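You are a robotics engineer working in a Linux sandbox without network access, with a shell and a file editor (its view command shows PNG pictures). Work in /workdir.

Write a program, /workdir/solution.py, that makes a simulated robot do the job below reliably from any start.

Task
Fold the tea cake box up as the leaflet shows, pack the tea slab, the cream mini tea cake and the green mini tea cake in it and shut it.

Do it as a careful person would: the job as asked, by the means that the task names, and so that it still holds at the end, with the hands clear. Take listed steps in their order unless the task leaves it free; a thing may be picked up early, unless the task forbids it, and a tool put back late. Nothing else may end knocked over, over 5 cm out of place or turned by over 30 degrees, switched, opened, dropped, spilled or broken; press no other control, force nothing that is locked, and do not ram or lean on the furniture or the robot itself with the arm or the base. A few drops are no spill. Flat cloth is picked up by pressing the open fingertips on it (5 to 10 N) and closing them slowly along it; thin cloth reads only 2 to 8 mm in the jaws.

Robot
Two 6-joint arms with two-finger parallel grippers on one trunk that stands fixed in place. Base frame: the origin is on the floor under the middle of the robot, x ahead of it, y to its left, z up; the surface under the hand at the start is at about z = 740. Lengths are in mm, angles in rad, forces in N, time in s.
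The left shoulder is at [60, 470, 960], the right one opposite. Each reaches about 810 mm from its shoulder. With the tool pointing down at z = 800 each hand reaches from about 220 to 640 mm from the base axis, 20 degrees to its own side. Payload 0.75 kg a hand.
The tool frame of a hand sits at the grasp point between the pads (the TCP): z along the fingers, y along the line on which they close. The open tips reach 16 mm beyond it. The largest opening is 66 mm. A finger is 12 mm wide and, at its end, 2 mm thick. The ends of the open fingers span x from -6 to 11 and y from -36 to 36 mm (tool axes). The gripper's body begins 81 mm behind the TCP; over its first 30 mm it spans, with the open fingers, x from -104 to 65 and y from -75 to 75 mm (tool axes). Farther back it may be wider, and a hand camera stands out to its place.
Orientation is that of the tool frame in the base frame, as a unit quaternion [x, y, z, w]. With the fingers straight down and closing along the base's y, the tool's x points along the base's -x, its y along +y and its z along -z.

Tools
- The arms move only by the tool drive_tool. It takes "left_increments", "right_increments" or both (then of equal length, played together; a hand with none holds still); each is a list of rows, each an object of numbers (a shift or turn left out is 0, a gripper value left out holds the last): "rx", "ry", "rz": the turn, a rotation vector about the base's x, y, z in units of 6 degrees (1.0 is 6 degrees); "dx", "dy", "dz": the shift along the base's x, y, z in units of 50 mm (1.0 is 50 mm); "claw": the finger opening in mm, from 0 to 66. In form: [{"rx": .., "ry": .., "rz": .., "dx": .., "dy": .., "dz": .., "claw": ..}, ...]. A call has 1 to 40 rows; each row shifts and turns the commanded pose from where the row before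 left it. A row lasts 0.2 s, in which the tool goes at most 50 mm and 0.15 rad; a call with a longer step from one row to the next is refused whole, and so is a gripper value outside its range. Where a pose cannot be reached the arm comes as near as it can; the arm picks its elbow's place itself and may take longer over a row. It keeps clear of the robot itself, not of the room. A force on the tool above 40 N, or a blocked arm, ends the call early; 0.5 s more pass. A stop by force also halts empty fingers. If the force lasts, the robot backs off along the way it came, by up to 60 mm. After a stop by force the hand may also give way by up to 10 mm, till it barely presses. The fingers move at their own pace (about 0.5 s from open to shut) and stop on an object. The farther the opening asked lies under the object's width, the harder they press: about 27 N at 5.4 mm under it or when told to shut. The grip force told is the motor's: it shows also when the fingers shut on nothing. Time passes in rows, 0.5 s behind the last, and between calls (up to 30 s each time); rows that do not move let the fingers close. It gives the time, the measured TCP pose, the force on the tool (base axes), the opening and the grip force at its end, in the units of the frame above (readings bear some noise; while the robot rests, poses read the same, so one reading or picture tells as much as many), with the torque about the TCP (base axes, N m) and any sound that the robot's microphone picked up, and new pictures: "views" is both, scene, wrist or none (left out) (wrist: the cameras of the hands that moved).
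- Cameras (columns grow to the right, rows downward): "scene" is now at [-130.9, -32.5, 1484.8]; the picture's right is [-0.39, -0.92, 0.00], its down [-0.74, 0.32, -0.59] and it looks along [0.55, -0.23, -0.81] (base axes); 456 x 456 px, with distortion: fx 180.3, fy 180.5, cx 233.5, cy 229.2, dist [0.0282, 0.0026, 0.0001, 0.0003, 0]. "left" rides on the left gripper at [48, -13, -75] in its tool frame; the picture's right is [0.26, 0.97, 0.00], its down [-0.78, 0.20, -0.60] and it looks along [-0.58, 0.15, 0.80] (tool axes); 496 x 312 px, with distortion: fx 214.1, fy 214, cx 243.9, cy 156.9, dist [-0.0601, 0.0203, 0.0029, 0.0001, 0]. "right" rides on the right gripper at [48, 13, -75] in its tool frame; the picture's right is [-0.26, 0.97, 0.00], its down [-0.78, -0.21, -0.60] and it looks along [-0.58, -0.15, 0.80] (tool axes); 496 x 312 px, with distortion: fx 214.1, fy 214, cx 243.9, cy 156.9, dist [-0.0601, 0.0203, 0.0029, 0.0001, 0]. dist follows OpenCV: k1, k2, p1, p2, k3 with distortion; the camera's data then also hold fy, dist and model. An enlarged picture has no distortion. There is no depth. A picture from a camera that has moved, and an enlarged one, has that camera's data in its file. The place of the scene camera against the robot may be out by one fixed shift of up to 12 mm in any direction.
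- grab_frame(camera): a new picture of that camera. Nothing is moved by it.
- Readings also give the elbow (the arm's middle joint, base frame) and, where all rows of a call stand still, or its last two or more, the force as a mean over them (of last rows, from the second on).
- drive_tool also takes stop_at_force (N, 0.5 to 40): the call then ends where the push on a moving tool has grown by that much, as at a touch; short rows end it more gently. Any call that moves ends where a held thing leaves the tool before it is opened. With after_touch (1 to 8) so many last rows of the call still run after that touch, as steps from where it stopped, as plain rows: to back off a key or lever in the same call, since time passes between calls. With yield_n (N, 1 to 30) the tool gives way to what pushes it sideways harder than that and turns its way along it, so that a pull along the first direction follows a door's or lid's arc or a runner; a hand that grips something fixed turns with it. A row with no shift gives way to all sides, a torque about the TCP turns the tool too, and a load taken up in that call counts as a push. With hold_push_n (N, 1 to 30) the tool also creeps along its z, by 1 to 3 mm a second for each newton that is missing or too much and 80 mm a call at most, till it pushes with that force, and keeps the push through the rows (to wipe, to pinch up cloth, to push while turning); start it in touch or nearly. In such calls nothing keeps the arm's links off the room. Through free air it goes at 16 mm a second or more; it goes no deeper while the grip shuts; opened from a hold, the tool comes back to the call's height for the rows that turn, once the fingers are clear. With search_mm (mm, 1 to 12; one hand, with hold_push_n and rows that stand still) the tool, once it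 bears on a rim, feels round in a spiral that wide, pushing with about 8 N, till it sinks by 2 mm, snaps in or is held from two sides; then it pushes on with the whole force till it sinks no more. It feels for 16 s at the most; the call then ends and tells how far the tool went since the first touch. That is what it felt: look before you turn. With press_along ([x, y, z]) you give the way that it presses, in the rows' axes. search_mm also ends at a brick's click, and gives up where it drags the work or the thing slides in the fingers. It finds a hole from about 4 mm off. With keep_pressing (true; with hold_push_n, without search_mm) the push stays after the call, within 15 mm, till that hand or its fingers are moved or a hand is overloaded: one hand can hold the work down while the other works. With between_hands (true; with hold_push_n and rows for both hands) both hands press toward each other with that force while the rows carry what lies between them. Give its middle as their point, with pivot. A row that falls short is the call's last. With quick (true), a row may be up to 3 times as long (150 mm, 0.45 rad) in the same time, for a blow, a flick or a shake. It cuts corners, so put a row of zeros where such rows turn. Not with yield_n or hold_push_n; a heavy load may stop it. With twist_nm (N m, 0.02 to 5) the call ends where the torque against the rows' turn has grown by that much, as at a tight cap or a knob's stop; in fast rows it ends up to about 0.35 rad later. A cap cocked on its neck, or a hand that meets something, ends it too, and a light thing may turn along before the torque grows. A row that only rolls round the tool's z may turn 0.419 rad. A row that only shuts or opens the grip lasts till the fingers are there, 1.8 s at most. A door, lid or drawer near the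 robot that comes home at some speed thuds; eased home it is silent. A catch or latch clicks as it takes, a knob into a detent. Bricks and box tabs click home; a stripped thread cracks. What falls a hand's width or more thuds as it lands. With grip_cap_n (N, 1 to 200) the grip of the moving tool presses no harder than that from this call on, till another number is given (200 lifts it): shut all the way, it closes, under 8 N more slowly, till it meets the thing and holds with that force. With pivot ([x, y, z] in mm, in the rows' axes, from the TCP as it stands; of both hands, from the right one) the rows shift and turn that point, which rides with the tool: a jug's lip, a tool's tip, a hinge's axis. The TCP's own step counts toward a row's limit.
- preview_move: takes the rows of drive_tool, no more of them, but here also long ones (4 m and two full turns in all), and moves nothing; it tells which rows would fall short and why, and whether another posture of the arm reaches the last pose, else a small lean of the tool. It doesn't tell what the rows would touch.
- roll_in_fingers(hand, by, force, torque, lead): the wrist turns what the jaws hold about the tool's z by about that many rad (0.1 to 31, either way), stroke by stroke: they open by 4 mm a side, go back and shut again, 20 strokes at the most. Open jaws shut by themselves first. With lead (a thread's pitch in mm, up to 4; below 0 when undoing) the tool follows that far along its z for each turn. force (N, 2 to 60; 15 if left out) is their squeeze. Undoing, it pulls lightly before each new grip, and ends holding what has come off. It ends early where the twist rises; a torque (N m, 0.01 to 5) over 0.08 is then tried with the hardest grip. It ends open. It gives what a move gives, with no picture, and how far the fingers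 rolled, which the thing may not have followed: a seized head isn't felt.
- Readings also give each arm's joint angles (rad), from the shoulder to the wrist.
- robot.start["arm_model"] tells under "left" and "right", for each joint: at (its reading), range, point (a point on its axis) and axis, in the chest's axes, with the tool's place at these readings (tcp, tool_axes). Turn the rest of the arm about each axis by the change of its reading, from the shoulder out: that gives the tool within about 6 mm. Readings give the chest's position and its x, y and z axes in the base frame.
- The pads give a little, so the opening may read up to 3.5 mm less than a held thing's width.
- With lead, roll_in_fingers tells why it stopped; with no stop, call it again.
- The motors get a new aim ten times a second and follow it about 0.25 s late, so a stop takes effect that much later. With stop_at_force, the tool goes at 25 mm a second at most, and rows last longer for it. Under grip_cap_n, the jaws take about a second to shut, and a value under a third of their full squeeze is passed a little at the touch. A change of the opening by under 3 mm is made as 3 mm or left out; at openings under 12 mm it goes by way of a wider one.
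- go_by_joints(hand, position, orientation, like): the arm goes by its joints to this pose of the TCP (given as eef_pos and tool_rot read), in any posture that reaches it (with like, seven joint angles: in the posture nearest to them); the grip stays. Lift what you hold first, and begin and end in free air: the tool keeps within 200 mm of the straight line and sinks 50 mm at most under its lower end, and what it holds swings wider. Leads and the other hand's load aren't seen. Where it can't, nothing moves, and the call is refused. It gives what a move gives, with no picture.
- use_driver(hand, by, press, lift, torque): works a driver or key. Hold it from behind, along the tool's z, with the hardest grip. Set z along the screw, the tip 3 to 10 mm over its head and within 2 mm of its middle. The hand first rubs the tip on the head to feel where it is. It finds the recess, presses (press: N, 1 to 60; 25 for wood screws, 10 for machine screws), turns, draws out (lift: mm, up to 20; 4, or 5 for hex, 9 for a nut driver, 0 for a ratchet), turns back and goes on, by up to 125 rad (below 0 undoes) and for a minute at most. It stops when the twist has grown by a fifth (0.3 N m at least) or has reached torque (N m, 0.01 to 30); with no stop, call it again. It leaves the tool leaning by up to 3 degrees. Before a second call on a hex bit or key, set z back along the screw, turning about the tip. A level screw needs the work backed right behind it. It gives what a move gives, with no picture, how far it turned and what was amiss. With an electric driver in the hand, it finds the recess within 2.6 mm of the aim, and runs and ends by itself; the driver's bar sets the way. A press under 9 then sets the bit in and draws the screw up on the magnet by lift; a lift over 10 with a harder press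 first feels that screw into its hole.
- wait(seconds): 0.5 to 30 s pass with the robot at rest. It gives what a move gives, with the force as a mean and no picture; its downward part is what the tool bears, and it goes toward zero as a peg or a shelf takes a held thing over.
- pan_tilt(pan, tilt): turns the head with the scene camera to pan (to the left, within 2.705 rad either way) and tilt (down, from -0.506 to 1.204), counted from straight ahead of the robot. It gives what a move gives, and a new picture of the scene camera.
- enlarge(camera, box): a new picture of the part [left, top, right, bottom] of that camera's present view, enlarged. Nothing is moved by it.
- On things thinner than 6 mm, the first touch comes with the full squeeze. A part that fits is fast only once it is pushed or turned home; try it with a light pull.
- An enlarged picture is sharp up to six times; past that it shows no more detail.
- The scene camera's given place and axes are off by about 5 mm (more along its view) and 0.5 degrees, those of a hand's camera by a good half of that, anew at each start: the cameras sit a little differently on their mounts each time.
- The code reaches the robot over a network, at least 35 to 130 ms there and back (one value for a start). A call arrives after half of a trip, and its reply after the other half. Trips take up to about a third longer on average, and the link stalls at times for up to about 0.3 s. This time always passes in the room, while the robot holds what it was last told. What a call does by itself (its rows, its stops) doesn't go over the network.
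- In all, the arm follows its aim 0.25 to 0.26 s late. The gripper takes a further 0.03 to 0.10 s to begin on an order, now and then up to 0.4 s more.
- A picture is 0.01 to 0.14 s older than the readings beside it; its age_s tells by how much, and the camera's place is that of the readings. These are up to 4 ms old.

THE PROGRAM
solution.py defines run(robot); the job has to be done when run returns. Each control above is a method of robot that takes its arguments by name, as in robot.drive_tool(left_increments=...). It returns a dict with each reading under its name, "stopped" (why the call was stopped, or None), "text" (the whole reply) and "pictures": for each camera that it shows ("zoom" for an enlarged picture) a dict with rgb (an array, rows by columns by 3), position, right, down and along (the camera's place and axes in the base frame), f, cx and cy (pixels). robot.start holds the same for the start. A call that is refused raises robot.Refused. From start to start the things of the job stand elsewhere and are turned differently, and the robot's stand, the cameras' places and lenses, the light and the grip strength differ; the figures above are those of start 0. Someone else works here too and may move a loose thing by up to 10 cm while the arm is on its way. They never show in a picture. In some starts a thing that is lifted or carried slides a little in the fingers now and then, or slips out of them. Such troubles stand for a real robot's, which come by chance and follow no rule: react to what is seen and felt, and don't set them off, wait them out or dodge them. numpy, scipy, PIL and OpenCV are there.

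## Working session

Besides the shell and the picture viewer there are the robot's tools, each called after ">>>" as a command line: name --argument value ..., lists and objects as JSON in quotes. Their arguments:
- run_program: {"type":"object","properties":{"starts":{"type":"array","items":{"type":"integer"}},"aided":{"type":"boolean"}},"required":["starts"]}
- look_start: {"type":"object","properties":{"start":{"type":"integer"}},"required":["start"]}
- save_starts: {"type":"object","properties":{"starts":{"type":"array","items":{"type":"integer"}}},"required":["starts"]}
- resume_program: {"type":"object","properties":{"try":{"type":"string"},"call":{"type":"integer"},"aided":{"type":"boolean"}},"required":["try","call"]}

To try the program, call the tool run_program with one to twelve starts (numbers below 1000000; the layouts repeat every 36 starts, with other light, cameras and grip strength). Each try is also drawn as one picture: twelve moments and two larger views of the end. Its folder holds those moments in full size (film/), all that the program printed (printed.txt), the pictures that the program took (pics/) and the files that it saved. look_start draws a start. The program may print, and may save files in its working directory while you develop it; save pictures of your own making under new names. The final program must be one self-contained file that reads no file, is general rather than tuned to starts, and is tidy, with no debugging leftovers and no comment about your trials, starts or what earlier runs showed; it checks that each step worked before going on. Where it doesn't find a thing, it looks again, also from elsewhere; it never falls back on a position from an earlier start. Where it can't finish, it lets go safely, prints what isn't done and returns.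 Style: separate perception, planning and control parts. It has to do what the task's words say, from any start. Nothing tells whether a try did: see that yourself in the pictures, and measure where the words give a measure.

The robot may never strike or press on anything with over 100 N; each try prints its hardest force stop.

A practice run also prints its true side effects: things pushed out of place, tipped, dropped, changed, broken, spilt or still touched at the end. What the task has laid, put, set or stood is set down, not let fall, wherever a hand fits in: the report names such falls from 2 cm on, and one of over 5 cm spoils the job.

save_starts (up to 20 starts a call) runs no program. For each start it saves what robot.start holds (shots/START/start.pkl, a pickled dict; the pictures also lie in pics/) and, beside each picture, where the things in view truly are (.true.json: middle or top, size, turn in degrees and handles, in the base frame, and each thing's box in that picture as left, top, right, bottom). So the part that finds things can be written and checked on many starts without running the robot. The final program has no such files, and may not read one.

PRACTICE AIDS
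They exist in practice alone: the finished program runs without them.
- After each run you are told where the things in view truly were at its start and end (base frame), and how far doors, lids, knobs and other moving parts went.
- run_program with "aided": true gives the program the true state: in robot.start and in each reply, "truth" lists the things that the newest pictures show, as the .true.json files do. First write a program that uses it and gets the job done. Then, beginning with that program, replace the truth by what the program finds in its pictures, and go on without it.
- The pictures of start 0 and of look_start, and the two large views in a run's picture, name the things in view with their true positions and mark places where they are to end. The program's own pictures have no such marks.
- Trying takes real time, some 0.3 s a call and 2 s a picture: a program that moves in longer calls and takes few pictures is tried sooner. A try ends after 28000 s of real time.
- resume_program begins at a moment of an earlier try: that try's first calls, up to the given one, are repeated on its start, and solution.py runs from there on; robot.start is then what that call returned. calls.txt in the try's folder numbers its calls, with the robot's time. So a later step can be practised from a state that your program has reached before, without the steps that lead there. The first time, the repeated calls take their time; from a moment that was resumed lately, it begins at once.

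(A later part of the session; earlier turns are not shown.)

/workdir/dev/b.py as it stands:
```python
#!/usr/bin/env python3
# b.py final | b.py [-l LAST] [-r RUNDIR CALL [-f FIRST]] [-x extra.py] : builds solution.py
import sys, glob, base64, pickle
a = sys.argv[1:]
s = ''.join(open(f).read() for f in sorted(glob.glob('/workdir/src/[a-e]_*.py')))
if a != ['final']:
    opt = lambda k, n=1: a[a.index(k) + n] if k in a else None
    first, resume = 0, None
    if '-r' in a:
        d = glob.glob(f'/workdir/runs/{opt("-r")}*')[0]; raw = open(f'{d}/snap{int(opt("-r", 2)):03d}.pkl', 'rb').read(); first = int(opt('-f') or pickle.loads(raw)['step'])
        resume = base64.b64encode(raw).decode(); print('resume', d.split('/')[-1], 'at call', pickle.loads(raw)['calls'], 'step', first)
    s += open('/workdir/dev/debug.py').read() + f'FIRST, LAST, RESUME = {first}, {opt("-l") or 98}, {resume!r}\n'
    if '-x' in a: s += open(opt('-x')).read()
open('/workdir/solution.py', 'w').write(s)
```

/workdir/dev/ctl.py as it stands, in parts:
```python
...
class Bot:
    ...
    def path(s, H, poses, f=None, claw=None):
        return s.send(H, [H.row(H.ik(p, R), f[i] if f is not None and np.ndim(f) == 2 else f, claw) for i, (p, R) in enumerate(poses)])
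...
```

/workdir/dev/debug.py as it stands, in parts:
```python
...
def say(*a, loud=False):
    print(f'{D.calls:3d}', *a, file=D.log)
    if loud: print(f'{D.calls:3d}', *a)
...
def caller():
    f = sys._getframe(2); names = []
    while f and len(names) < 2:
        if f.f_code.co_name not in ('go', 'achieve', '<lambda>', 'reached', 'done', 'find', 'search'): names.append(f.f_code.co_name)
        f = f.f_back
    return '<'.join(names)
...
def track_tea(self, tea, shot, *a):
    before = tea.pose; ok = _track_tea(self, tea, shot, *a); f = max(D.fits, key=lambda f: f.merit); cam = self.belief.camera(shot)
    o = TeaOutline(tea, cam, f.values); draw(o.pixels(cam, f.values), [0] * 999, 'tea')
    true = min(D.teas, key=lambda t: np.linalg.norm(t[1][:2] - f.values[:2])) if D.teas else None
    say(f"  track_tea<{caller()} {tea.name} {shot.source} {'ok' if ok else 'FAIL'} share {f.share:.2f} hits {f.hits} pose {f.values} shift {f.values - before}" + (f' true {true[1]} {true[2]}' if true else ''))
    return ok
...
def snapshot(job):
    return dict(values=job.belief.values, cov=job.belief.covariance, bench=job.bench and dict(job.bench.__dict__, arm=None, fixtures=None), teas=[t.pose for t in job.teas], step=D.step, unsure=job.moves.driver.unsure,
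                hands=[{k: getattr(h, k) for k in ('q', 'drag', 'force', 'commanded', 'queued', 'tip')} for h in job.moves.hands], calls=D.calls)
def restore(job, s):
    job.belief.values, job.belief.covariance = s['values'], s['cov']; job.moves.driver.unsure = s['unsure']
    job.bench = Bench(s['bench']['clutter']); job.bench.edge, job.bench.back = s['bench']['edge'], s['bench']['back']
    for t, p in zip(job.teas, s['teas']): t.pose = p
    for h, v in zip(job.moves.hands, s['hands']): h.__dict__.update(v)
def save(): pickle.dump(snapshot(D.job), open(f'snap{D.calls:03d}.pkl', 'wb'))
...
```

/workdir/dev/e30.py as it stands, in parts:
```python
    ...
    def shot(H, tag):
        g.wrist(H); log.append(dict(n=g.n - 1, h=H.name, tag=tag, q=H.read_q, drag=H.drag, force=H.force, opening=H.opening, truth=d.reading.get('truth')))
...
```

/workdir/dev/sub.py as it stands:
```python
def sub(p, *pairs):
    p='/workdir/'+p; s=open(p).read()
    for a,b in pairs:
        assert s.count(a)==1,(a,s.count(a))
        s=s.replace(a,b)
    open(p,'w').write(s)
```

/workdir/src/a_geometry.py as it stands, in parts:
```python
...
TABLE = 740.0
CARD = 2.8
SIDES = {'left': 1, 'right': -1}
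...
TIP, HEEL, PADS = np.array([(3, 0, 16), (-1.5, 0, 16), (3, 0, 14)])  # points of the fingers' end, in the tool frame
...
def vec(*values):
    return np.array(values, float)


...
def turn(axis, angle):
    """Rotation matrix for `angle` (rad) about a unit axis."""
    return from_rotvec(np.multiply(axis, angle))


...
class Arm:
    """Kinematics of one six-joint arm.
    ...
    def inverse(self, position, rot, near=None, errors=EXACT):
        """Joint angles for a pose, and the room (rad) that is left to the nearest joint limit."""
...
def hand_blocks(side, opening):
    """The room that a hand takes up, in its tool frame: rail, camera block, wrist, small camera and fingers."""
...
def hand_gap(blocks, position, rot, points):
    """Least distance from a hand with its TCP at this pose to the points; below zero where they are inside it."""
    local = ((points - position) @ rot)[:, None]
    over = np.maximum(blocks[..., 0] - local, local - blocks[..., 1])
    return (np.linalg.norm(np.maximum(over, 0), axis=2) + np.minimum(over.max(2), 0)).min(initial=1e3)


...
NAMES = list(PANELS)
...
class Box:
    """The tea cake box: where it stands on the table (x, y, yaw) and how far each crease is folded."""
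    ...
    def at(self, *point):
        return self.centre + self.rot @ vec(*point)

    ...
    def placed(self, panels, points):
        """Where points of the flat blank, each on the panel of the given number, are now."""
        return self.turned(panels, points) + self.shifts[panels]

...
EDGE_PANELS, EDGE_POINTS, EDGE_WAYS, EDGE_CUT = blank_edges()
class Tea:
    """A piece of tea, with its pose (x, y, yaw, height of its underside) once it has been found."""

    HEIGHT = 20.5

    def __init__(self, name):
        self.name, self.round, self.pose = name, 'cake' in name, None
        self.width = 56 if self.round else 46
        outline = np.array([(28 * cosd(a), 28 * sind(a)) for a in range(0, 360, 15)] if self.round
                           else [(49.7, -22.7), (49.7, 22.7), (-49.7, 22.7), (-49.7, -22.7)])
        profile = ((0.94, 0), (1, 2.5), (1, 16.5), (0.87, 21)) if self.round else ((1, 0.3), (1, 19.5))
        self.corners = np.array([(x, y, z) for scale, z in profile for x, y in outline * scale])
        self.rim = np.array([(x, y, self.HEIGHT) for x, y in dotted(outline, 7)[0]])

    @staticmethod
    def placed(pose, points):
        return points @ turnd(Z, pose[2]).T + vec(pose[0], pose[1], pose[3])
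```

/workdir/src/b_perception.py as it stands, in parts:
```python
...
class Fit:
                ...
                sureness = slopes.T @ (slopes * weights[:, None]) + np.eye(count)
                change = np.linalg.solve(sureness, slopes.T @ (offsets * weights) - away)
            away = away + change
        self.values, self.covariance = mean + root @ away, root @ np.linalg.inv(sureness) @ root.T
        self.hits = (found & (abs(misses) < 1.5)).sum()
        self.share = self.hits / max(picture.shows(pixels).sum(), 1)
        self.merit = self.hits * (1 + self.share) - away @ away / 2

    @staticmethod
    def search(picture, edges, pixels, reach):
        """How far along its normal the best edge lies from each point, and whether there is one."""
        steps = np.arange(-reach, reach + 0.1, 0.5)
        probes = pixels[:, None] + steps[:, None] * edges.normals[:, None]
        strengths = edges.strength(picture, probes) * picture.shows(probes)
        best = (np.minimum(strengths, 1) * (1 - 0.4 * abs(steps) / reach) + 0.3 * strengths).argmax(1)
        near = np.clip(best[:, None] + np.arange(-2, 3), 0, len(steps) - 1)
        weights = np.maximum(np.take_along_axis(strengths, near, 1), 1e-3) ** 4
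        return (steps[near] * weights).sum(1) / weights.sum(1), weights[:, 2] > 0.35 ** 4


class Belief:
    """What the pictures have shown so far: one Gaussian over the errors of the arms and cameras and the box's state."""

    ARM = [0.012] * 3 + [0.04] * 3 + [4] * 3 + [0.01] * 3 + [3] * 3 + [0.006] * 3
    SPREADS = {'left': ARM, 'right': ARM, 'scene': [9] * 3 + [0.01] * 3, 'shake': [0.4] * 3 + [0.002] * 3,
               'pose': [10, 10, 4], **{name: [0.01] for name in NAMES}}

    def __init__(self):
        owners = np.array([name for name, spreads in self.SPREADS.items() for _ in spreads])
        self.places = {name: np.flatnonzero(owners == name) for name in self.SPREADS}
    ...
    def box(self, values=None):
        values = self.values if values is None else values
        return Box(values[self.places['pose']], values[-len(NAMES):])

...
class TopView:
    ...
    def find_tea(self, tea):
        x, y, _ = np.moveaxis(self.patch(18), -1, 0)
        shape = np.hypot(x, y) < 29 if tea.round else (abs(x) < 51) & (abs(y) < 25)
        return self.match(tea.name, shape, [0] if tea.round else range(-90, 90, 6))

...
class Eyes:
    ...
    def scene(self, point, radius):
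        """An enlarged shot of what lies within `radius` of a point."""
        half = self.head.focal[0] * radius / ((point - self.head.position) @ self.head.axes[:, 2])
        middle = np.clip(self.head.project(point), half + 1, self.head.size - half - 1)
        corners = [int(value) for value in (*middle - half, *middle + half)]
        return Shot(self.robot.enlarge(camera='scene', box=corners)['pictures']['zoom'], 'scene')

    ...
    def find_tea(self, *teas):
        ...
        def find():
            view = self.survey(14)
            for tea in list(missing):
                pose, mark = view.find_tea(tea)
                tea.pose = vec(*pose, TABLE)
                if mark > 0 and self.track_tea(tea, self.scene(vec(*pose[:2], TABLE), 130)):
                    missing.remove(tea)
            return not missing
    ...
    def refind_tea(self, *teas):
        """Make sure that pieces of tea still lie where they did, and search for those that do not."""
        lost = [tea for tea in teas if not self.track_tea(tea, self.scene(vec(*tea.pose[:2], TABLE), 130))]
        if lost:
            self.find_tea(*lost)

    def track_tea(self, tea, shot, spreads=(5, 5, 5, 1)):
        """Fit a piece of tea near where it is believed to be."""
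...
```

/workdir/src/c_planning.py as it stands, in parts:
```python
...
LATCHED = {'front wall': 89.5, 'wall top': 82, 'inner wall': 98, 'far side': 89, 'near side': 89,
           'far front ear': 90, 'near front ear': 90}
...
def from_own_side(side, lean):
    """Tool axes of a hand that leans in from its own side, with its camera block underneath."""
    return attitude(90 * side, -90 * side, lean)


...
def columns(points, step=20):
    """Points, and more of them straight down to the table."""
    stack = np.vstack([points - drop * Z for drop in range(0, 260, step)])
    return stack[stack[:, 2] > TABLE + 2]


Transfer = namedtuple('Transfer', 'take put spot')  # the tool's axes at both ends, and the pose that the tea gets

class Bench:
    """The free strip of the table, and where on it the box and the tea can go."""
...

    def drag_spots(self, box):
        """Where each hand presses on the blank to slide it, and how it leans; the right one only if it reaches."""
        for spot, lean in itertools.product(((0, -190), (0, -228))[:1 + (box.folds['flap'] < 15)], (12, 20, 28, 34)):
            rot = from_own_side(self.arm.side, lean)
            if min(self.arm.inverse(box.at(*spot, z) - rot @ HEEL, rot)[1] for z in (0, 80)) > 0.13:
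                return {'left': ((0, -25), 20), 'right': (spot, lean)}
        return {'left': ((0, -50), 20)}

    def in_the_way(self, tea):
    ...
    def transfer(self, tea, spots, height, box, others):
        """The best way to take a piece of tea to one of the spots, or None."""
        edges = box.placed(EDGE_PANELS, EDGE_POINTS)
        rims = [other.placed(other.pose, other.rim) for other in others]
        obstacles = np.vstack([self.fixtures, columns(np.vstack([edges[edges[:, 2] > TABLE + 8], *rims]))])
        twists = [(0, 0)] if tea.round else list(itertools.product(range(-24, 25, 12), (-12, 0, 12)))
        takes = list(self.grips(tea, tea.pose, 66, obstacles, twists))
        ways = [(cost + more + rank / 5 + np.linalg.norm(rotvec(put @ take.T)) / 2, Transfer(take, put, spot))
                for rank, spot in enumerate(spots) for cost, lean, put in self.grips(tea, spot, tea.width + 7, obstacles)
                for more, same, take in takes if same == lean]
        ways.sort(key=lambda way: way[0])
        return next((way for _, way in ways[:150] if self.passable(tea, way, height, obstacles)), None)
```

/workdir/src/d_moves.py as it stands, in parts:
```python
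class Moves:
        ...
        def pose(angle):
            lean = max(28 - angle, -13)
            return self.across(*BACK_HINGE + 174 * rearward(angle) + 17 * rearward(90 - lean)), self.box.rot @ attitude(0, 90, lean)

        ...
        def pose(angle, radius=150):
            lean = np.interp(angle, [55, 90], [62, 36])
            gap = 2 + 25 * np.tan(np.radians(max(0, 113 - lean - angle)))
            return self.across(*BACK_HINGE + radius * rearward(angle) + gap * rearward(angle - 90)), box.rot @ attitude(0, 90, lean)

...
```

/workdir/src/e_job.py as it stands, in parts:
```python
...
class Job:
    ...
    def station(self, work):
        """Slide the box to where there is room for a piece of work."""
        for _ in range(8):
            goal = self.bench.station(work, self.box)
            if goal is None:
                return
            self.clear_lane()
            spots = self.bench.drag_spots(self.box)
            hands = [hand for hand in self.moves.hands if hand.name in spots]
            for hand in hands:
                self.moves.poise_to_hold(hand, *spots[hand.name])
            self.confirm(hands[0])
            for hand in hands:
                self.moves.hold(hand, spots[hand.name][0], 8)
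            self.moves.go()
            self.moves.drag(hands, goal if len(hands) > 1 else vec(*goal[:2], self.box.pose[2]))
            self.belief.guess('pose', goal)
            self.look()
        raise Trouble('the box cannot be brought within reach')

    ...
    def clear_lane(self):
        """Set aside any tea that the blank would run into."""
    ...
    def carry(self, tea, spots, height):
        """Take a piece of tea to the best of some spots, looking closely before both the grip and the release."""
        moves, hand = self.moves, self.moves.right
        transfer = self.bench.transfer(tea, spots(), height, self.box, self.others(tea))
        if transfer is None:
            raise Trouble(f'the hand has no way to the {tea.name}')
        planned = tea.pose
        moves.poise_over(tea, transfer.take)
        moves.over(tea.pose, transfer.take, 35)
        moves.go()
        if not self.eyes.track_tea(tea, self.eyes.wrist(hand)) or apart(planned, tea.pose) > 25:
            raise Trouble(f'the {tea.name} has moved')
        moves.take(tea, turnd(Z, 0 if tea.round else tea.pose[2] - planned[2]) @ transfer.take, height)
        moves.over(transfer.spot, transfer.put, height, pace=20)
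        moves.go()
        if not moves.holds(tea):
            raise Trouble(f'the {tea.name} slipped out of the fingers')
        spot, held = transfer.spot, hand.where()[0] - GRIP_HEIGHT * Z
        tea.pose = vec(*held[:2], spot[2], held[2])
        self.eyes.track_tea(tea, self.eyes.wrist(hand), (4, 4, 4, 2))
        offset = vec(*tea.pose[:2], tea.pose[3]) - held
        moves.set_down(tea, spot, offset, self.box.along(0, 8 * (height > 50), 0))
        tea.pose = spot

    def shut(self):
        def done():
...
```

```bash
cd /workdir && sed -n '/=== 1/,$p' runs/050_start4/log.txt | cut -c1-170; grep -h "bite\|pry" runs/050_start[05]/log.txt | cut -c1-150
```

```text
 39 === 1 fold the far side wall t=98
 40   track_tea<refind_tea<clear_lane tea slab scene ok share 1.00 hits 82 pose [ 451.6 -323.9  -74.3  738.3] shift [ 0.7 -0.5 -0.1 -0.9] true [ 457. -324.  750.] -74.0
 41   track_tea<refind_tea<clear_lane cream cake scene ok share 0.91 hits 51 pose [ 352.1 -227.9    2.   740.6] shift [-0.2  0.1  0.4  0.3] true [ 359. -229.  750.] 10.0
 42   track_tea<refind_tea<clear_lane green cake scene ok share 1.00 hits 57 pose [ 316.1 -349.4   -0.3  740.3] shift [-0.4 -0.  -0.4  0.1] true [ 323. -350.  750.] 165.0
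 42   transfer cream cake [ 352.1 -227.9    2.   740.6] 5 facing 0 lean 20 -> [ 340. -457.    0.  740.] facing 0 lean 20 4.2s
 43 poise_over R[-155,-264,86] e[1,1,2] F[-5,-4,2] o66 
 44 carry R[-154,-264,46] e[2,1,2] F[2,0,3] o66 
 45   track_tea<carry<set_aside cream cake right ok share 1.00 hits 48 pose [ 351.4 -228.3    1.6  741.5] shift [-0.7 -0.3 -0.4  0.9] true [ 359. -229.  750.] 10.0
 48 grip R[-157,-264,11] e[0,1,1] F[-1,0,1] o66 
 49 grip R[-157,-264,11] e[0,1,0] F[0,-1,4] o55 
 50 carry R[-281,-458,38] e[2,-1,1] F[5,1,-3] o55 
 51   track_tea<carry<set_aside cream cake right ok share 1.00 hits 39 pose [ 342.6 -457.9    0.   768. ] shift [ 0.7 -0.7  0.  -0.8] true [ 351. -458.  779.] 10.0
 54 set_down R[-281,-455,85] e[1,1,1] F[-1,-1,-3] o63 
 57   t<look 0.85/324 [353.3  79.7  30.3] err [-5.7  0.7  0.3] 
 58   track_tea<refind_tea<clear_lane cream cake scene ok share 0.89 hits 48 pose [ 342.1 -454.5   -0.1  740.2] shift [ 2.1  2.5 -0.1  0.2] true [ 349. -456.  750.] 10.0
 59 confirm L[-2,-26,82] e[-2,-1,2] F[-4,5,1] o0 R[0,-187,82] e[0,3,2] F[-5,-6,1] o0 
 60   t<confirm 0.97/271 [353.4  79.8  30.3] err [-5.6  0.8  0.3] 
 61 station L[-4,-24,2] e[-4,1,0] F[-1,0,9] o0 R[0,-187,4] e[0,3,1] F[-1,-1,10] o0 
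 62 drag L[-32,-40,2] e[-7,3,0] F[-5,6,11] o0 R[-109,-191,3] e[-1,-6,1] F[4,1,5] o0 box=[347, 51, 17] 
 64   t<look FAIL 0.19/71 [359.9  59.7   0.2] err [ 11.9   8.7 -16.8] 
 66   t<find_box 0.85/326 [342.1  51.3  16.6] err [-5.9  0.3 -0.4] 
 67   track_tea<refind_tea<clear_lane tea slab scene ok share 1.00 hits 82 pose [ 452.4 -324.2  -74.4  737.4] shift [ 0.8 -0.3 -0.1 -0.9] true [ 457. -324.  750.] -74.0
 68   track_tea<refind_tea<clear_lane cream cake scene ok share 0.91 hits 49 pose [ 342.3 -454.3    0.2  740.5] shift [ 0.2  0.2 -0.2  0.2] true [ 349. -456.  750.] 10.0
 69   track_tea<refind_tea<clear_lane green cake scene ok share 1.00 hits 57 pose [ 316.2 -349.3   -0.3  740.4] shift [ 0.1  0.1 -0.   0.1] true [ 323. -350.  750.] 165.0
 70 confirm L[-2,-25,82] e[-2,0,2] F[-4,5,1] o0 R[1,-189,82] e[1,1,2] F[-4,-4,2] o0 
 71   t<confirm 0.93/272 [342.2  51.3  16.7] err [-5.8  0.3 -0.3] 
 72 station L[-2,-24,3] e[-2,1,0] F[0,0,10] o0 R[0,-189,3] e[0,1,1] F[0,-1,12] o0 
 73 drag L[-16,-17,3] e[-10,4,0] F[0,-1,6] o0 R[-54,-182,4] e[0,-4,1] F[4,1,4] o0 box=[334, 53, 11] 
 75   t<look 0.86/310 [330.1  53.3  11.1] err [-4.9  0.3  0.1] 
 76   track_tea<refind_tea<clear_lane tea slab scene ok share 1.00 hits 82 pose [ 453.6 -324.8  -74.4  736.6] shift [ 1.2 -0.5 -0.  -0.8] true [ 457. -324.  750.] -74.0
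 77   track_tea<refind_tea<clear_lane cream cake scene ok share 0.89 hits 48 pose [ 342.5 -454.2   -0.1  740.7] shift [ 0.2  0.1 -0.3  0.2] true [ 349. -456.  750.] 10.0
 78   track_tea<refind_tea<clear_lane green cake scene ok share 1.00 hits 57 pose [ 316.7 -349.3   -0.4  740.5] shift [ 0.5  0.  -0.1  0.1] true [ 323. -350.  750.] 165.0
 79 confirm L[-2,-26,82] e[-2,-1,2] F[-4,5,2] o0 R[-1,-189,81] e[-1,1,1] F[-4,-4,1] o0 
 80   t<confirm 0.88/234 [330.   53.3  11.1] err [-5.   0.3  0.1] 
 81 station L[-3,-23,2] e[-3,2,0] F[-2,3,10] o0 R[-2,-189,3] e[-2,1,0] F[2,3,14] o0 
 82 drag L[-13,-20,3] e[-9,3,0] F[-1,-1,5] o0 R[-37,-188,4] e[-1,-3,1] F[4,3,4] o0 box=[325, 53, 8] 
 84   t<look 0.85/281 [321.3  53.7   7.7] err [-4.7 -0.3 -0.3] 
 85   track_tea<refind_tea<clear_lane tea slab scene ok share 1.00 hits 82 pose [ 455.  -325.1  -74.4  735.8] shift [ 1.4 -0.3  0.  -0.9] true [ 457. -324.  750.] -74.0
 86   track_tea<refind_tea<clear_lane cream cake scene ok share 0.98 hits 53 pose [ 342.9 -454.1    0.   741. ] shift [0.4 0.1 0.1 0.3] true [ 349. -456.  750.] 10.0
 87   track_tea<refind_tea<clear_lane green cake scene ok share 1.00 hits 57 pose [ 316.9 -349.3   -0.4  740.6] shift [0.3 0.  0.1 0.1] true [ 323. -350.  750.] 165.0
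 88 confirm L[-2,-25,83] e[-2,0,3] F[-4,5,1] o0 R[-1,-188,82] e[-1,2,2] F[-3,-5,2] o0 
 89   t<confirm 0.88/202 [321.3  53.7   7.7] err [-4.7 -0.3 -0.3] 
 90 station L[-2,-24,2] e[-2,1,0] F[1,-1,14] o0 R[-2,-188,3] e[-2,2,1] F[2,3,12] o0 
 91 drag L[-12,-21,3] e[-9,2,0] F[-1,-1,7] o0 R[-27,-189,4] e[-2,-2,1] F[3,3,3] o0 box=[317, 54, 5] 
 93   t<look 0.88/261 [312.7  54.6   5.2] err [-4.3  0.6  0.2] 
 94   track_tea<refind_tea<clear_lane tea slab scene ok share 1.00 hits 82 pose [ 455.9 -325.6  -74.5  735. ] shift [ 0.9 -0.5 -0.1 -0.8] true [ 457. -324.  750.] -74.0
 95   track_tea<refind_tea<clear_lane cream cake scene ok share 0.96 hits 52 pose [ 342.7 -454.1    0.   741.3] shift [-0.1  0.   0.   0.3] true [ 349. -456.  750.] 10.0
 96   track_tea<refind_tea<clear_lane green cake scene ok share 1.00 hits 57 pose [ 317.2 -349.3   -0.6  740.7] shift [ 0.3  0.  -0.3  0.1] true [ 323. -350.  750.] 165.0
 97 confirm L[-2,-24,82] e[-2,1,2] F[-4,6,1] o0 R[-1,-189,81] e[-1,1,1] F[-4,-5,1] o0 
 98   t<confirm 0.86/171 [312.8  54.6   5.3] err [-4.2  0.6  0.3] 
 99 station L[-4,-24,3] e[-4,1,0] F[-2,3,12] o0 R[-2,-190,4] e[-2,0,1] F[0,0,9] o0 
100 drag L[-10,-23,3] e[-8,2,0] F[1,-3,5] o0 R[-20,-191,4] e[-3,-2,1] F[2,1,3] o0 box=[311, 54, 4] 
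102   t<look 0.85/252 [307.7  54.1   3.6] err [-3.3  0.1 -0.4] 
103 confirm L[155,35,82] e[0,0,2] F[-6,4,1] o66 R[-3,-19,82] e[-3,1,2] F[-4,-6,2] o0 
104   t<confirm 0.74/183 [307.8  54.1   3.6] err [-3.2  0.1 -0.4] 
105 pin R[-4,-19,5] e[-4,1,2] F[0,-2,18] o0 
106   s<pin 0.84/127 [308.   54.    3.6] err [-3.   0.  -0.4] 
107 touch_down L[155,35,0] e[0,0,3] F[-6,5,9] o66 
108 bite L[146,37,3] e[-1,2,2] F[10,3,-2] o66 R[-4,-19,5] e[-4,1,2] F[-8,-6,23] o0 FS=2 
109 pry L[135,40,30] e[-4,5,5] F[16,1,1] o66 FS=37 
110 pry L[156,33,4] e[1,-2,3] F[-5,3,4] o66 R[-5,-18,4] e[-4,2,2] F[0,0,18] o0 FS=14 
111 bite L[141,35,2] e[-6,0,1] F[2,3,0] o66 R[-5,-18,4] e[-4,2,2] F[-5,-3,21] o0 FS=15 
112 push_over L[67,34,20] e[13,-1,16] F[0,4,29] o66 R[-4,-18,4] e[-4,2,2] F[0,-1,19] o0 Fbe=-30 FS=148 Ffe=-30 
113 push_over L[118,35,99] e[-1,0,1] F[0,0,-3] o66 R[-5,-18,4] e[-4,2,2] F[-1,-1,20] o0 Fbe=-18 FS=77 Ffe=-18 
118   t<look 0.86/287 [307.2  55.2   4.3] err [-3.8  0.2  0.3] FS=78(77) Ffe=-18(-18) Fbe=-18(-18) 
118 === 2 fold the near side wall t=256
119   track_tea<refind_tea<clear_lane tea slab scene ok share 1.00 hits 82 pose [ 456.7 -325.9  -74.6  734.3] shift [ 0.8 -0.4 -0.  -0.7] true [ 457. -324.  750.] -74.0
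120   track_tea<refind_tea<clear_lane cream cake scene ok share 0.98 hits 53 pose [ 342.9 -453.8    0.1  741.6] shift [0.2 0.3 0.  0.3] true [ 349. -456.  750.] 10.0
121   track_tea<refind_tea<clear_lane green cake scene ok share 1.00 hits 57 pose [ 317.4 -349.2   -0.6  740.7] shift [ 0.2  0.1 -0.1  0.1] true [ 323. -350.  750.] 165.0
122 confirm L[-1,-25,82] e[-1,0,2] F[-2,6,1] o0 R[-1,-189,81] e[-1,1,1] F[-3,-4,1] o0 
123   t<confirm 0.86/194 [307.1  55.2   4.3] err [-3.9  0.2  0.3] 
124 station L[-2,-24,3] e[-2,1,0] F[0,0,13] o0 R[-3,-191,3] e[-3,-1,1] F[-1,-2,12] o0 
125 drag L[107,-31,3] e[0,3,0] F[-4,3,8] o0 R[95,-200,3] e[0,-2,1] F[-3,-3,8] o0 box=[411, 54, 3] 
127   t<look 1.00/411 [408.7  54.3   2.6] err [-2.3  0.3 -0.4] 
128 confirm L[0,18,81] e[0,-2,1] F[-5,4,1] o0 R[-158,-34,82] e[-3,1,2] F[-2,-6,1] o66 
129   t<confirm 0.96/281 [408.7  54.4   2.6] err [-2.3  0.4 -0.4] 
130 pin L[-2,19,3] e[-2,-1,0] F[-1,4,20] o0 
131   s<pin 0.90/121 [408.9  54.1   2.6] err [-2.1  0.1 -0.4] 
132 touch_down R[-158,-35,2] e[-3,0,4] F[-3,-7,14] o66 
133 bite L[-2,20,2] e[-2,-1,0] F[5,2,20] o0 R[-145,-37,2] e[2,-2,0] F[-11,-3,2] o66 
134 pry R[-138,-38,25] e[0,-3,-2] F[-14,-8,-1] o66 NS=27 box=[413, 56, 3] 
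135 pry L[0,20,2] e[0,0,0] F[-2,4,22] o0 R[-155,-35,4] e[0,0,2] F[1,1,2] o66 NS=8 
136 bite L[0,20,2] e[0,0,0] F[3,2,19] o0 R[-142,-38,3] e[5,-3,1] F[-6,-2,1] o66 
137 push_over L[1,21,2] e[1,1,0] F[-1,4,22] o0 R[-56,-31,17] e[-2,4,11] F[-5,-7,24] o66 Nbe=-68 NS=160 Nfe=-74 
138 push_over L[0,21,2] e[1,0,0] F[-2,5,21] o0 R[-119,-35,101] e[0,0,1] F[0,0,-4] o66 Nbe=-32 NS=83 Nfe=-35 
143   t<look 0.99/508 [411.7  56.3   3. ] err [-2.3  0.3  0. ] NS=82(83) Nfe=-35(-35) Nbe=-32(-32) 
143 end t=319 fw=0 top=0 inn=0 bw=0 lid=0 flap=0 FS=78 Ffe=-17 Fbe=-18 Fw=0 NS=82 Nfe=-35 Nbe=-32 Nw=0
 71 bite L[147,37,4] e[0,2,3] F[9,2,-2] o66 R[-5,-16,5] e[-5,4,2] F[-8,-5,24] o0 FS=4 box=[323, 64, 0] 
 72 pry L[137,39,31] e[-3,4,5] F[16,0,0] o66 FS=37 
 73 pry L[158,33,6] e[3,-2,5] F[-5,4,2] o66 R[-6,-15,5] e[-5,5,2] F[0,0,21] o0 FS=14 
 74 bite L[143,35,3] e[-4,0,2] F[1,6,0] o66 R[-6,-15,5] e[-5,5,2] F[-5,-3,22] o0 FS=16 
 96 bite L[-1,19,4] e[0,-1,1] F[8,0,18] o0 R[-146,-36,3] e[1,-1,0] F[-11,-3,6] o66 
 97 pry R[-141,-36,26] e[-1,-1,-2] F[-14,-5,-3] o66 NS=27 
 98 pry L[0,18,4] e[0,-1,1] F[0,1,20] o0 R[-160,-37,3] e[-5,-2,0] F[-2,-10,13] o66 NS=8 
 99 bite L[0,19,4] e[0,-1,1] F[3,3,20] o0 R[-145,-36,3] e[2,-1,1] F[-5,-2,1] o66 
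 70 bite L[146,35,5] e[-1,0,5] F[4,6,1] o66 R[-4,-17,4] e[-5,3,1] F[-12,-9,24] o0 FS=6 
 71 pry L[135,37,32] e[-4,2,6] F[16,-2,1] o66 FS=39 
 72 pry L[158,33,6] e[3,-2,5] F[-7,4,2] o66 R[-5,-16,4] e[-6,3,1] F[0,-1,22] o0 FS=14 
 73 bite L[142,34,3] e[-5,-1,2] F[-3,6,1] o66 R[-5,-16,4] e[-6,3,1] F[-5,-2,23] o0 FS=17 
 95 bite L[-1,18,3] e[-1,-2,0] F[4,3,18] o0 R[-145,-37,2] e[2,-2,0] F[-11,-3,3] o66 
 96 pry R[-139,-37,26] e[-1,-2,-1] F[-16,-6,-2] o66 NS=29 
 97 pry L[0,18,3] e[0,-2,0] F[-2,3,21] o0 R[-156,-36,3] e[-1,-1,1] F[1,1,2] o66 NS=9 
 98 bite L[0,18,3] e[0,-2,0] F[4,1,21] o0 R[-143,-38,2] e[4,-3,0] F[-5,-2,2] o66 
```

```bash
cd /workdir && python3 - <<'EOF'
import sys; sys.path.insert(0,'dev')
from sub import sub
sub('src/c_planning.py',
("""    def drag_spots(self, box):
        \"\"\"Where each hand presses on the blank to slide it, and how it leans; the right one only if it reaches.\"\"\"
        for spot, lean in itertools.product(((0, -190), (0, -228))[:1 + (box.folds['flap'] < 15)], (12, 20, 28, 34)):
            rot = from_own_side(self.arm.side, lean)
            if min(self.arm.inverse(box.at(*spot, z) - rot @ HEEL, rot)[1] for z in (0, 80)) > 0.13:
                return {'left': ((0, -25), 20), 'right': (spot, lean)}
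        return {'left': ((0, -50), 20)}
""","""    @staticmethod
    def drag_spots(box, goal):
        \"\"\"Where each hand presses on the blank to slide it, and how it leans; the right one only if it reaches.
        The farther apart they press, and the nearer to corners, the less they slip when the blank has to turn.\"\"\"
        ends, card = (box, Box(goal, box.folds.values())), standing_card(box)

        def lean_at(side, spot):
            for lean in (20, 12, 28, 34):
                rot, arm = from_own_side(side, lean), Arm(side)
                room = min(arm.inverse(end.at(*spot, z) - rot @ HEEL, rot)[1] for end in ends for z in (0, 80))
                if room > 0.13 and hand_gap(hand_blocks(side, 0), box.at(*spot, CARD) - rot @ HEEL, rot, card) > 14:
                    return lean
            return None

        for spots in (((-85, 50), (80, -228)), ((85, 50), (-80, -228)), ((0, 50), (0, -228)), ((0, 50), (0, -190)),
                      ((0, -25), (0, -228)), ((0, -25), (0, -190))):
            leans = [lean_at(side, spot) for side, spot in zip(SIDES.values(), spots)]
            if all(leans):
                return dict(zip(SIDES, zip(spots, leans)))
        return {'left': ((0, -50), 20)}
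"""),
("""Transfer = namedtuple(""","""def standing_card(box):
    edges = box.placed(EDGE_PANELS, EDGE_POINTS)
    return columns(edges[edges[:, 2] > TABLE + 8])


Transfer = namedtuple("""),
("""        edges = box.placed(EDGE_PANELS, EDGE_POINTS)
        rims = [other.placed(other.pose, other.rim) for other in others]
        obstacles = np.vstack([self.fixtures, columns(np.vstack([edges[edges[:, 2] > TABLE + 8], *rims]))])
""","""        rims = [columns(other.placed(other.pose, other.rim)) for other in others]
        obstacles = np.vstack([self.fixtures, standing_card(box), *rims])
"""))
sub('src/e_job.py',
("""        for _ in range(8):
            goal = self.bench.station(work, self.box)
            if goal is None:
                return
            self.clear_lane()
            spots = self.bench.drag_spots(self.box)
""","""        for drags in range(8):
            goal = self.bench.station(work, self.box)
            if goal is None:
                return
            if not drags:
                self.clear_lane()
            spots = self.bench.drag_spots(self.box, goal)
"""),
("""        tea.pose = spot

""","""        tea.pose, tea.level = spot, spot[3]

"""))
sub('src/a_geometry.py',("""        self.name, self.round, self.pose = name, 'cake' in name, None
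""","""        self.name, self.round, self.pose, self.level = name, 'cake' in name, None, TABLE
"""),("""(x, y, yaw, height of its underside) once it has been found.""","""(x, y, yaw, height of its underside) and the level that it was put down on."""))
sub('src/b_perception.py',("""        lost = [tea for tea in teas if not self.track_tea(tea, self.scene(vec(*tea.pose[:2], TABLE), 130))]
        if lost:
            self.find_tea(*lost)
""","""        lost = [tea for tea in teas if not self.spot_tea(tea, tea.pose[:3], tea.level)]
        if lost:
            self.find_tea(*lost)

    def spot_tea(self, tea, pose, level):
        tea.pose = vec(*pose, level)
        return self.track_tea(tea, self.scene(vec(*pose[:2], level), 130))
"""),("""                tea.pose = vec(*pose, TABLE)
                if mark > 0 and self.track_tea(tea, self.scene(vec(*pose[:2], TABLE), 130)):
""","""                if mark > 0 and self.spot_tea(tea, pose, TABLE):
"""))
sub('dev/debug.py',("""teas=[t.pose for t in job.teas], step""","""teas=[t.pose for t in job.teas], levels=[t.level for t in job.teas], step"""),
("""    for t, p in zip(job.teas, s['teas']): t.pose = p
""","""    for t, p, l in zip(job.teas, s['teas'], s.get('levels', [TABLE] * 3)): t.pose, t.level = p, l
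"""),
("""    say(f"  track_tea<{caller()} {tea.name} {shot.source} {'ok' if ok else 'FAIL'} share {f.share:.2f} hits {f.hits} pose {f.values} shift {f.values - before}" + (f' true {true[1]} {true[2]}' if true else ''))""",
"""    if not (ok and shot.source == 'scene' and f.share > .8 and abs(f.values - before)[:2].max() < 4): say(f"  {tea.name} {shot.source} {'' if ok else 'FAIL '}{f.share:.2f}/{f.hits} {f.values} shift {f.values - before}" + (f' true {true[1]} {true[2]}' if true else ''))"""))
EOF
python3 - <<'EOF'
exec(open('/workdir/dev/lib.py').read())
for k,p in enumerate([(318,72,0),(455,257,-38),(491,216,-15),(415,174,-22),(359,79,30),(488,251,-26),(325,216,15),(495,193,-15),(450,100,35)]):
    print(p,Bench.drag_spots(Box(p,[0]*15),vec(min(p[0],372),55,0)))
f=dict.fromkeys(NAMES,0)
for upd in ({'far side':80},{'near side':80},{'far back ear':95,'far front ear':85,'near back ear':95,'near front ear':85},{'inner wall':85,'wall top':10},LATCHED,{'far wing':93},{'near wing':93},{'flap':60}):
    f.update(upd); print(list(upd)[0],Bench.drag_spots(Box((400,55,3),f.values()),vec(380,115,0)))
EOF
cat dev/dry.py | head -70
```

```text
(318, 72, 0) {'left': ((-85, 50), 20), 'right': ((80, -228), 20)}
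(455, 257, -38) {'left': ((-85, 50), 20), 'right': ((80, -228), 20)}
(491, 216, -15) {'left': ((-85, 50), 20), 'right': ((80, -228), 28)}
(415, 174, -22) {'left': ((-85, 50), 20), 'right': ((80, -228), 20)}
(359, 79, 30) {'left': ((-85, 50), 20), 'right': ((80, -228), 28)}
(488, 251, -26) {'left': ((-85, 50), 20), 'right': ((80, -228), 20)}
(325, 216, 15) {'left': ((-85, 50), 20), 'right': ((80, -228), 28)}
(495, 193, -15) {'left': ((-85, 50), 20), 'right': ((80, -228), 20)}
(450, 100, 35) {'left': ((85, 50), 20), 'right': ((-80, -228), 20)}
far side {'left': ((-85, 50), 20), 'right': ((80, -228), 20)}
near side {'left': ((0, 50), 20), 'right': ((0, -228), 20)}
far back ear {'left': ((0, 50), 20), 'right': ((0, -228), 20)}
inner wall {'left': ((0, 50), 20), 'right': ((0, -228), 20)}
front wall {'left': ((0, -25), 20), 'right': ((0, -228), 20)}
far wing {'left': ((0, -25), 20), 'right': ((0, -228), 20)}
near wing {'left': ((0, -25), 20), 'right': ((0, -228), 20)}
flap {'left': ((0, -25), 20), 'right': ((0, -190), 20)}
# dry run with a perfect kinematic robot and perfect eyes: checks reach, clearances and code errors.  dry.py START... [-v]
import sys; sys.path.insert(0, '/workdir/dev')
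from lib import *
LAY = {0: (595, 230), 1: (635, 230), 2: (700, 295), 3: (640, 235), 4: (580, 230), 5: (535, 230), 6: (640, 250), 7: (690, 285), 8: (525, 230), 9: (695, 290), 10: (545, 230), 11: (695, 295)}
class Fake:
    class Refused(Exception): pass
    def __init__(s, n):
        s.start = pickle.load(open(f'/workdir/shots/{n}/start.pkl', 'rb')); s.t = 0; s.calls = 0; s.r = dict(s.start, stopped=None)
        d = json.load(open(f'/workdir/shots/{n}/pics/000_scene.true.json')); s.truth = d if isinstance(d, list) else d.get('things', d)
    def drive_tool(s, **k):
        s.calls += 1; s.r = dict(s.r)
        for h, g in SIDES.items():
            rows = k.get(h + '_increments') or []
            p = np.array(s.r[h + '_eef_pos'], float); R = Rotation.from_quat(s.r[h + '_tool_rot']); q = np.array(s.r[h + '_joint angles'])[Hand.JOINTS]
            for w in rows:
                p = p + 50 * np.array([w.get(a, 0) for a in ('dx', 'dy', 'dz')]); R = Rotation.from_rotvec(np.radians(6) * np.array([w.get(a, 0) for a in ('rx', 'ry', 'rz')])) * R
                q = Arm(g).inverse(p, R.as_matrix(), q)[0]
                if 'claw' in w: s.r[h + '_opening'] = w['claw']
            s.r[h + '_eef_pos'] = p; s.r[h + '_tool_rot'] = R.as_quat(); s.r[h + '_joint angles'] = np.insert(q, 2, 0)
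            if rows: n = len(rows)
        s.t += n * .2 + .6; return s.r
    def pan_tilt(s, **k): return s.r
Hand.SLACK = Hand.SLACK * 0; Arm.sag = lambda s, q: 0 * q
REAL = Hand.STIFFNESS; Hand.STIFFNESS = Hand.STIFFNESS * 1e6
def count(r=True):
    def f(*a, **k): F.pics += 1; return r
    return f
Eyes.track_box = Eyes.sight_box = Eyes.track_tea = Eyes.refind_tea = count(); Eyes.wrist = lambda *a: None
Eyes.find_box = lambda s, p=(): s.belief.guess('pose', F.pose)
def find_tea(s, *teas):
    for t, p in zip(teas, F.teas): t.pose = p
Eyes.find_tea = find_tea
class View:
    def not_table(s, *a):
        g = TopView.GRID.reshape(-1, 2); return g[(g[:, 0] >= F.back) | (g[:, 0] <= F.edge) | (g[:, 1] < -540)]
Eyes.survey = lambda s: View()
def after(name, f):
    old = getattr(Moves, name)
    def new(s, *a, **k):
        r = old(s, *a, **k); v = f(s, *a); return r if v is None else v
    setattr(Moves, name, new)
after('push_over', lambda s, h, o, c, *a: s.belief.guess(c.panel, {'flap': 58, 'inner wall': 85}.get(c.panel, 80 if 'side' in c.panel else 93)))
after('pinch_ear', lambda s, h, e: s.belief.guess(e.panel, 93)); after('latch', lambda s, x: 2); after('drag', lambda s, h, g: F.moves.append(g.round().astype(int).tolist()))
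Moves.holds = lambda s, t: True
def points(blocks):
    return np.vstack([np.stack(np.meshgrid(*[np.linspace(a, b, 2 + int((b - a) / 30)) for a, b in blk]), -1).reshape(-1, 3) for blk in blocks])
_step, _go = Hand.step, Driver.go
def step(self, q, force=None, claw=None):
    n = len(self.path); _step(self, q, force, claw); self.claw = claw if claw is not None else getattr(self, 'claw', 66)
    cmd = q + self.arm.torques(q, self.force, self.aim()[0]) / REAL + vec(0, .012 - .03, 0, 0, 0, 0)
    self.trace = getattr(self, 'trace', []) + [(q, self.claw, min((cmd - Arm.LIMITS[:, 0]).min(), (Arm.LIMITS[:, 1] - cmd).min()))] * (len(self.path) - n)
def go(self, **o):
    T = [getattr(h, 'trace', []) or [(h.q, getattr(h, 'claw', 66), 1)] for h in self.hands]
    if any(h.path for h in self.hands):
        m = dict.fromkeys(('hands', 'plate', 'J5', 'stand', 'room', 'card'), 1e3); box = self.hands[0].belief.box(); E = box.placed(EDGE_PANELS, EDGE_POINTS); E = E[E[:, 2] > TABLE + 8]
        for i in range(0, max(map(len, T))):
            S = [t[min(i, len(t) - 1)] for t in T]
            B = [hand_blocks(h.side, s[1]) for h, s in zip(self.hands, S)]; P = [h.arm.forward(s[0]) for h, s in zip(self.hands, S)]
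            pts = [PTS(h.side, round(s[1] / 6) * 6) @ p[1].T + p[0] for h, s, p in zip(self.hands, S, P)]; A = np.vstack(pts)
            if np.linalg.norm(P[0][0] - P[1][0]) < 350: m['hands'] = min(m['hands'], hand_gap(B[0], *P[0], pts[1]), hand_gap(B[1], *P[1], pts[0]))
            m['plate'] = min(m['plate'], np.maximum(A[:, 0] - 185, A[:, 2] - 833).min()); m['stand'] = min(m['stand'], np.maximum(F.back - A[:, 0] + .15 * (A[:, 2] - TABLE), A[:, 2] - 1010).min())
            m['J5'] = min(m['J5'], *[np.degrees(abs(s[0][4])) for h, s in zip(self.hands, S) if h.path]); m['room'] = min(m['room'], *[s[2] * 100 for s in S])
            for b, p in zip(B, P):
                if len(E) and p[0][2] < 900: m['card'] = min(m['card'], hand_gap(b[:4], *p, E))
        w = [f'{n}={v:.0f}' for (n, v), lim in zip(m.items(), (15, 10, 12, 10, 5, 8)) if v < lim]
        f = sys._getframe(1); names = []
        while len(names) < 2:
            if f.f_code.co_name not in ('go', 'new', 'achieve', 'reached'): names.append(f.f_code.co_name)
            f = f.f_back
        if w: F.warn.append(f"{F.k}:{'<'.join(names)} {' '.join(w)}")
```

```bash
cd /workdir && sed -i 's/Eyes.find_box = lambda s, p=(): /Eyes.find_box = lambda s, *p: /' dev/dry.py && python3 dev/dry.py 4 | cut -c1-400 && python3 dev/b.py
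```

```text
Traceback (most recent call last):
  File "/workdir/dev/dry.py", line 76, in <module>
    _w = Moves.withdraw
         ^^^^^^^^^^^^^^
AttributeError: type object 'Moves' has no attribute 'withdraw'
```

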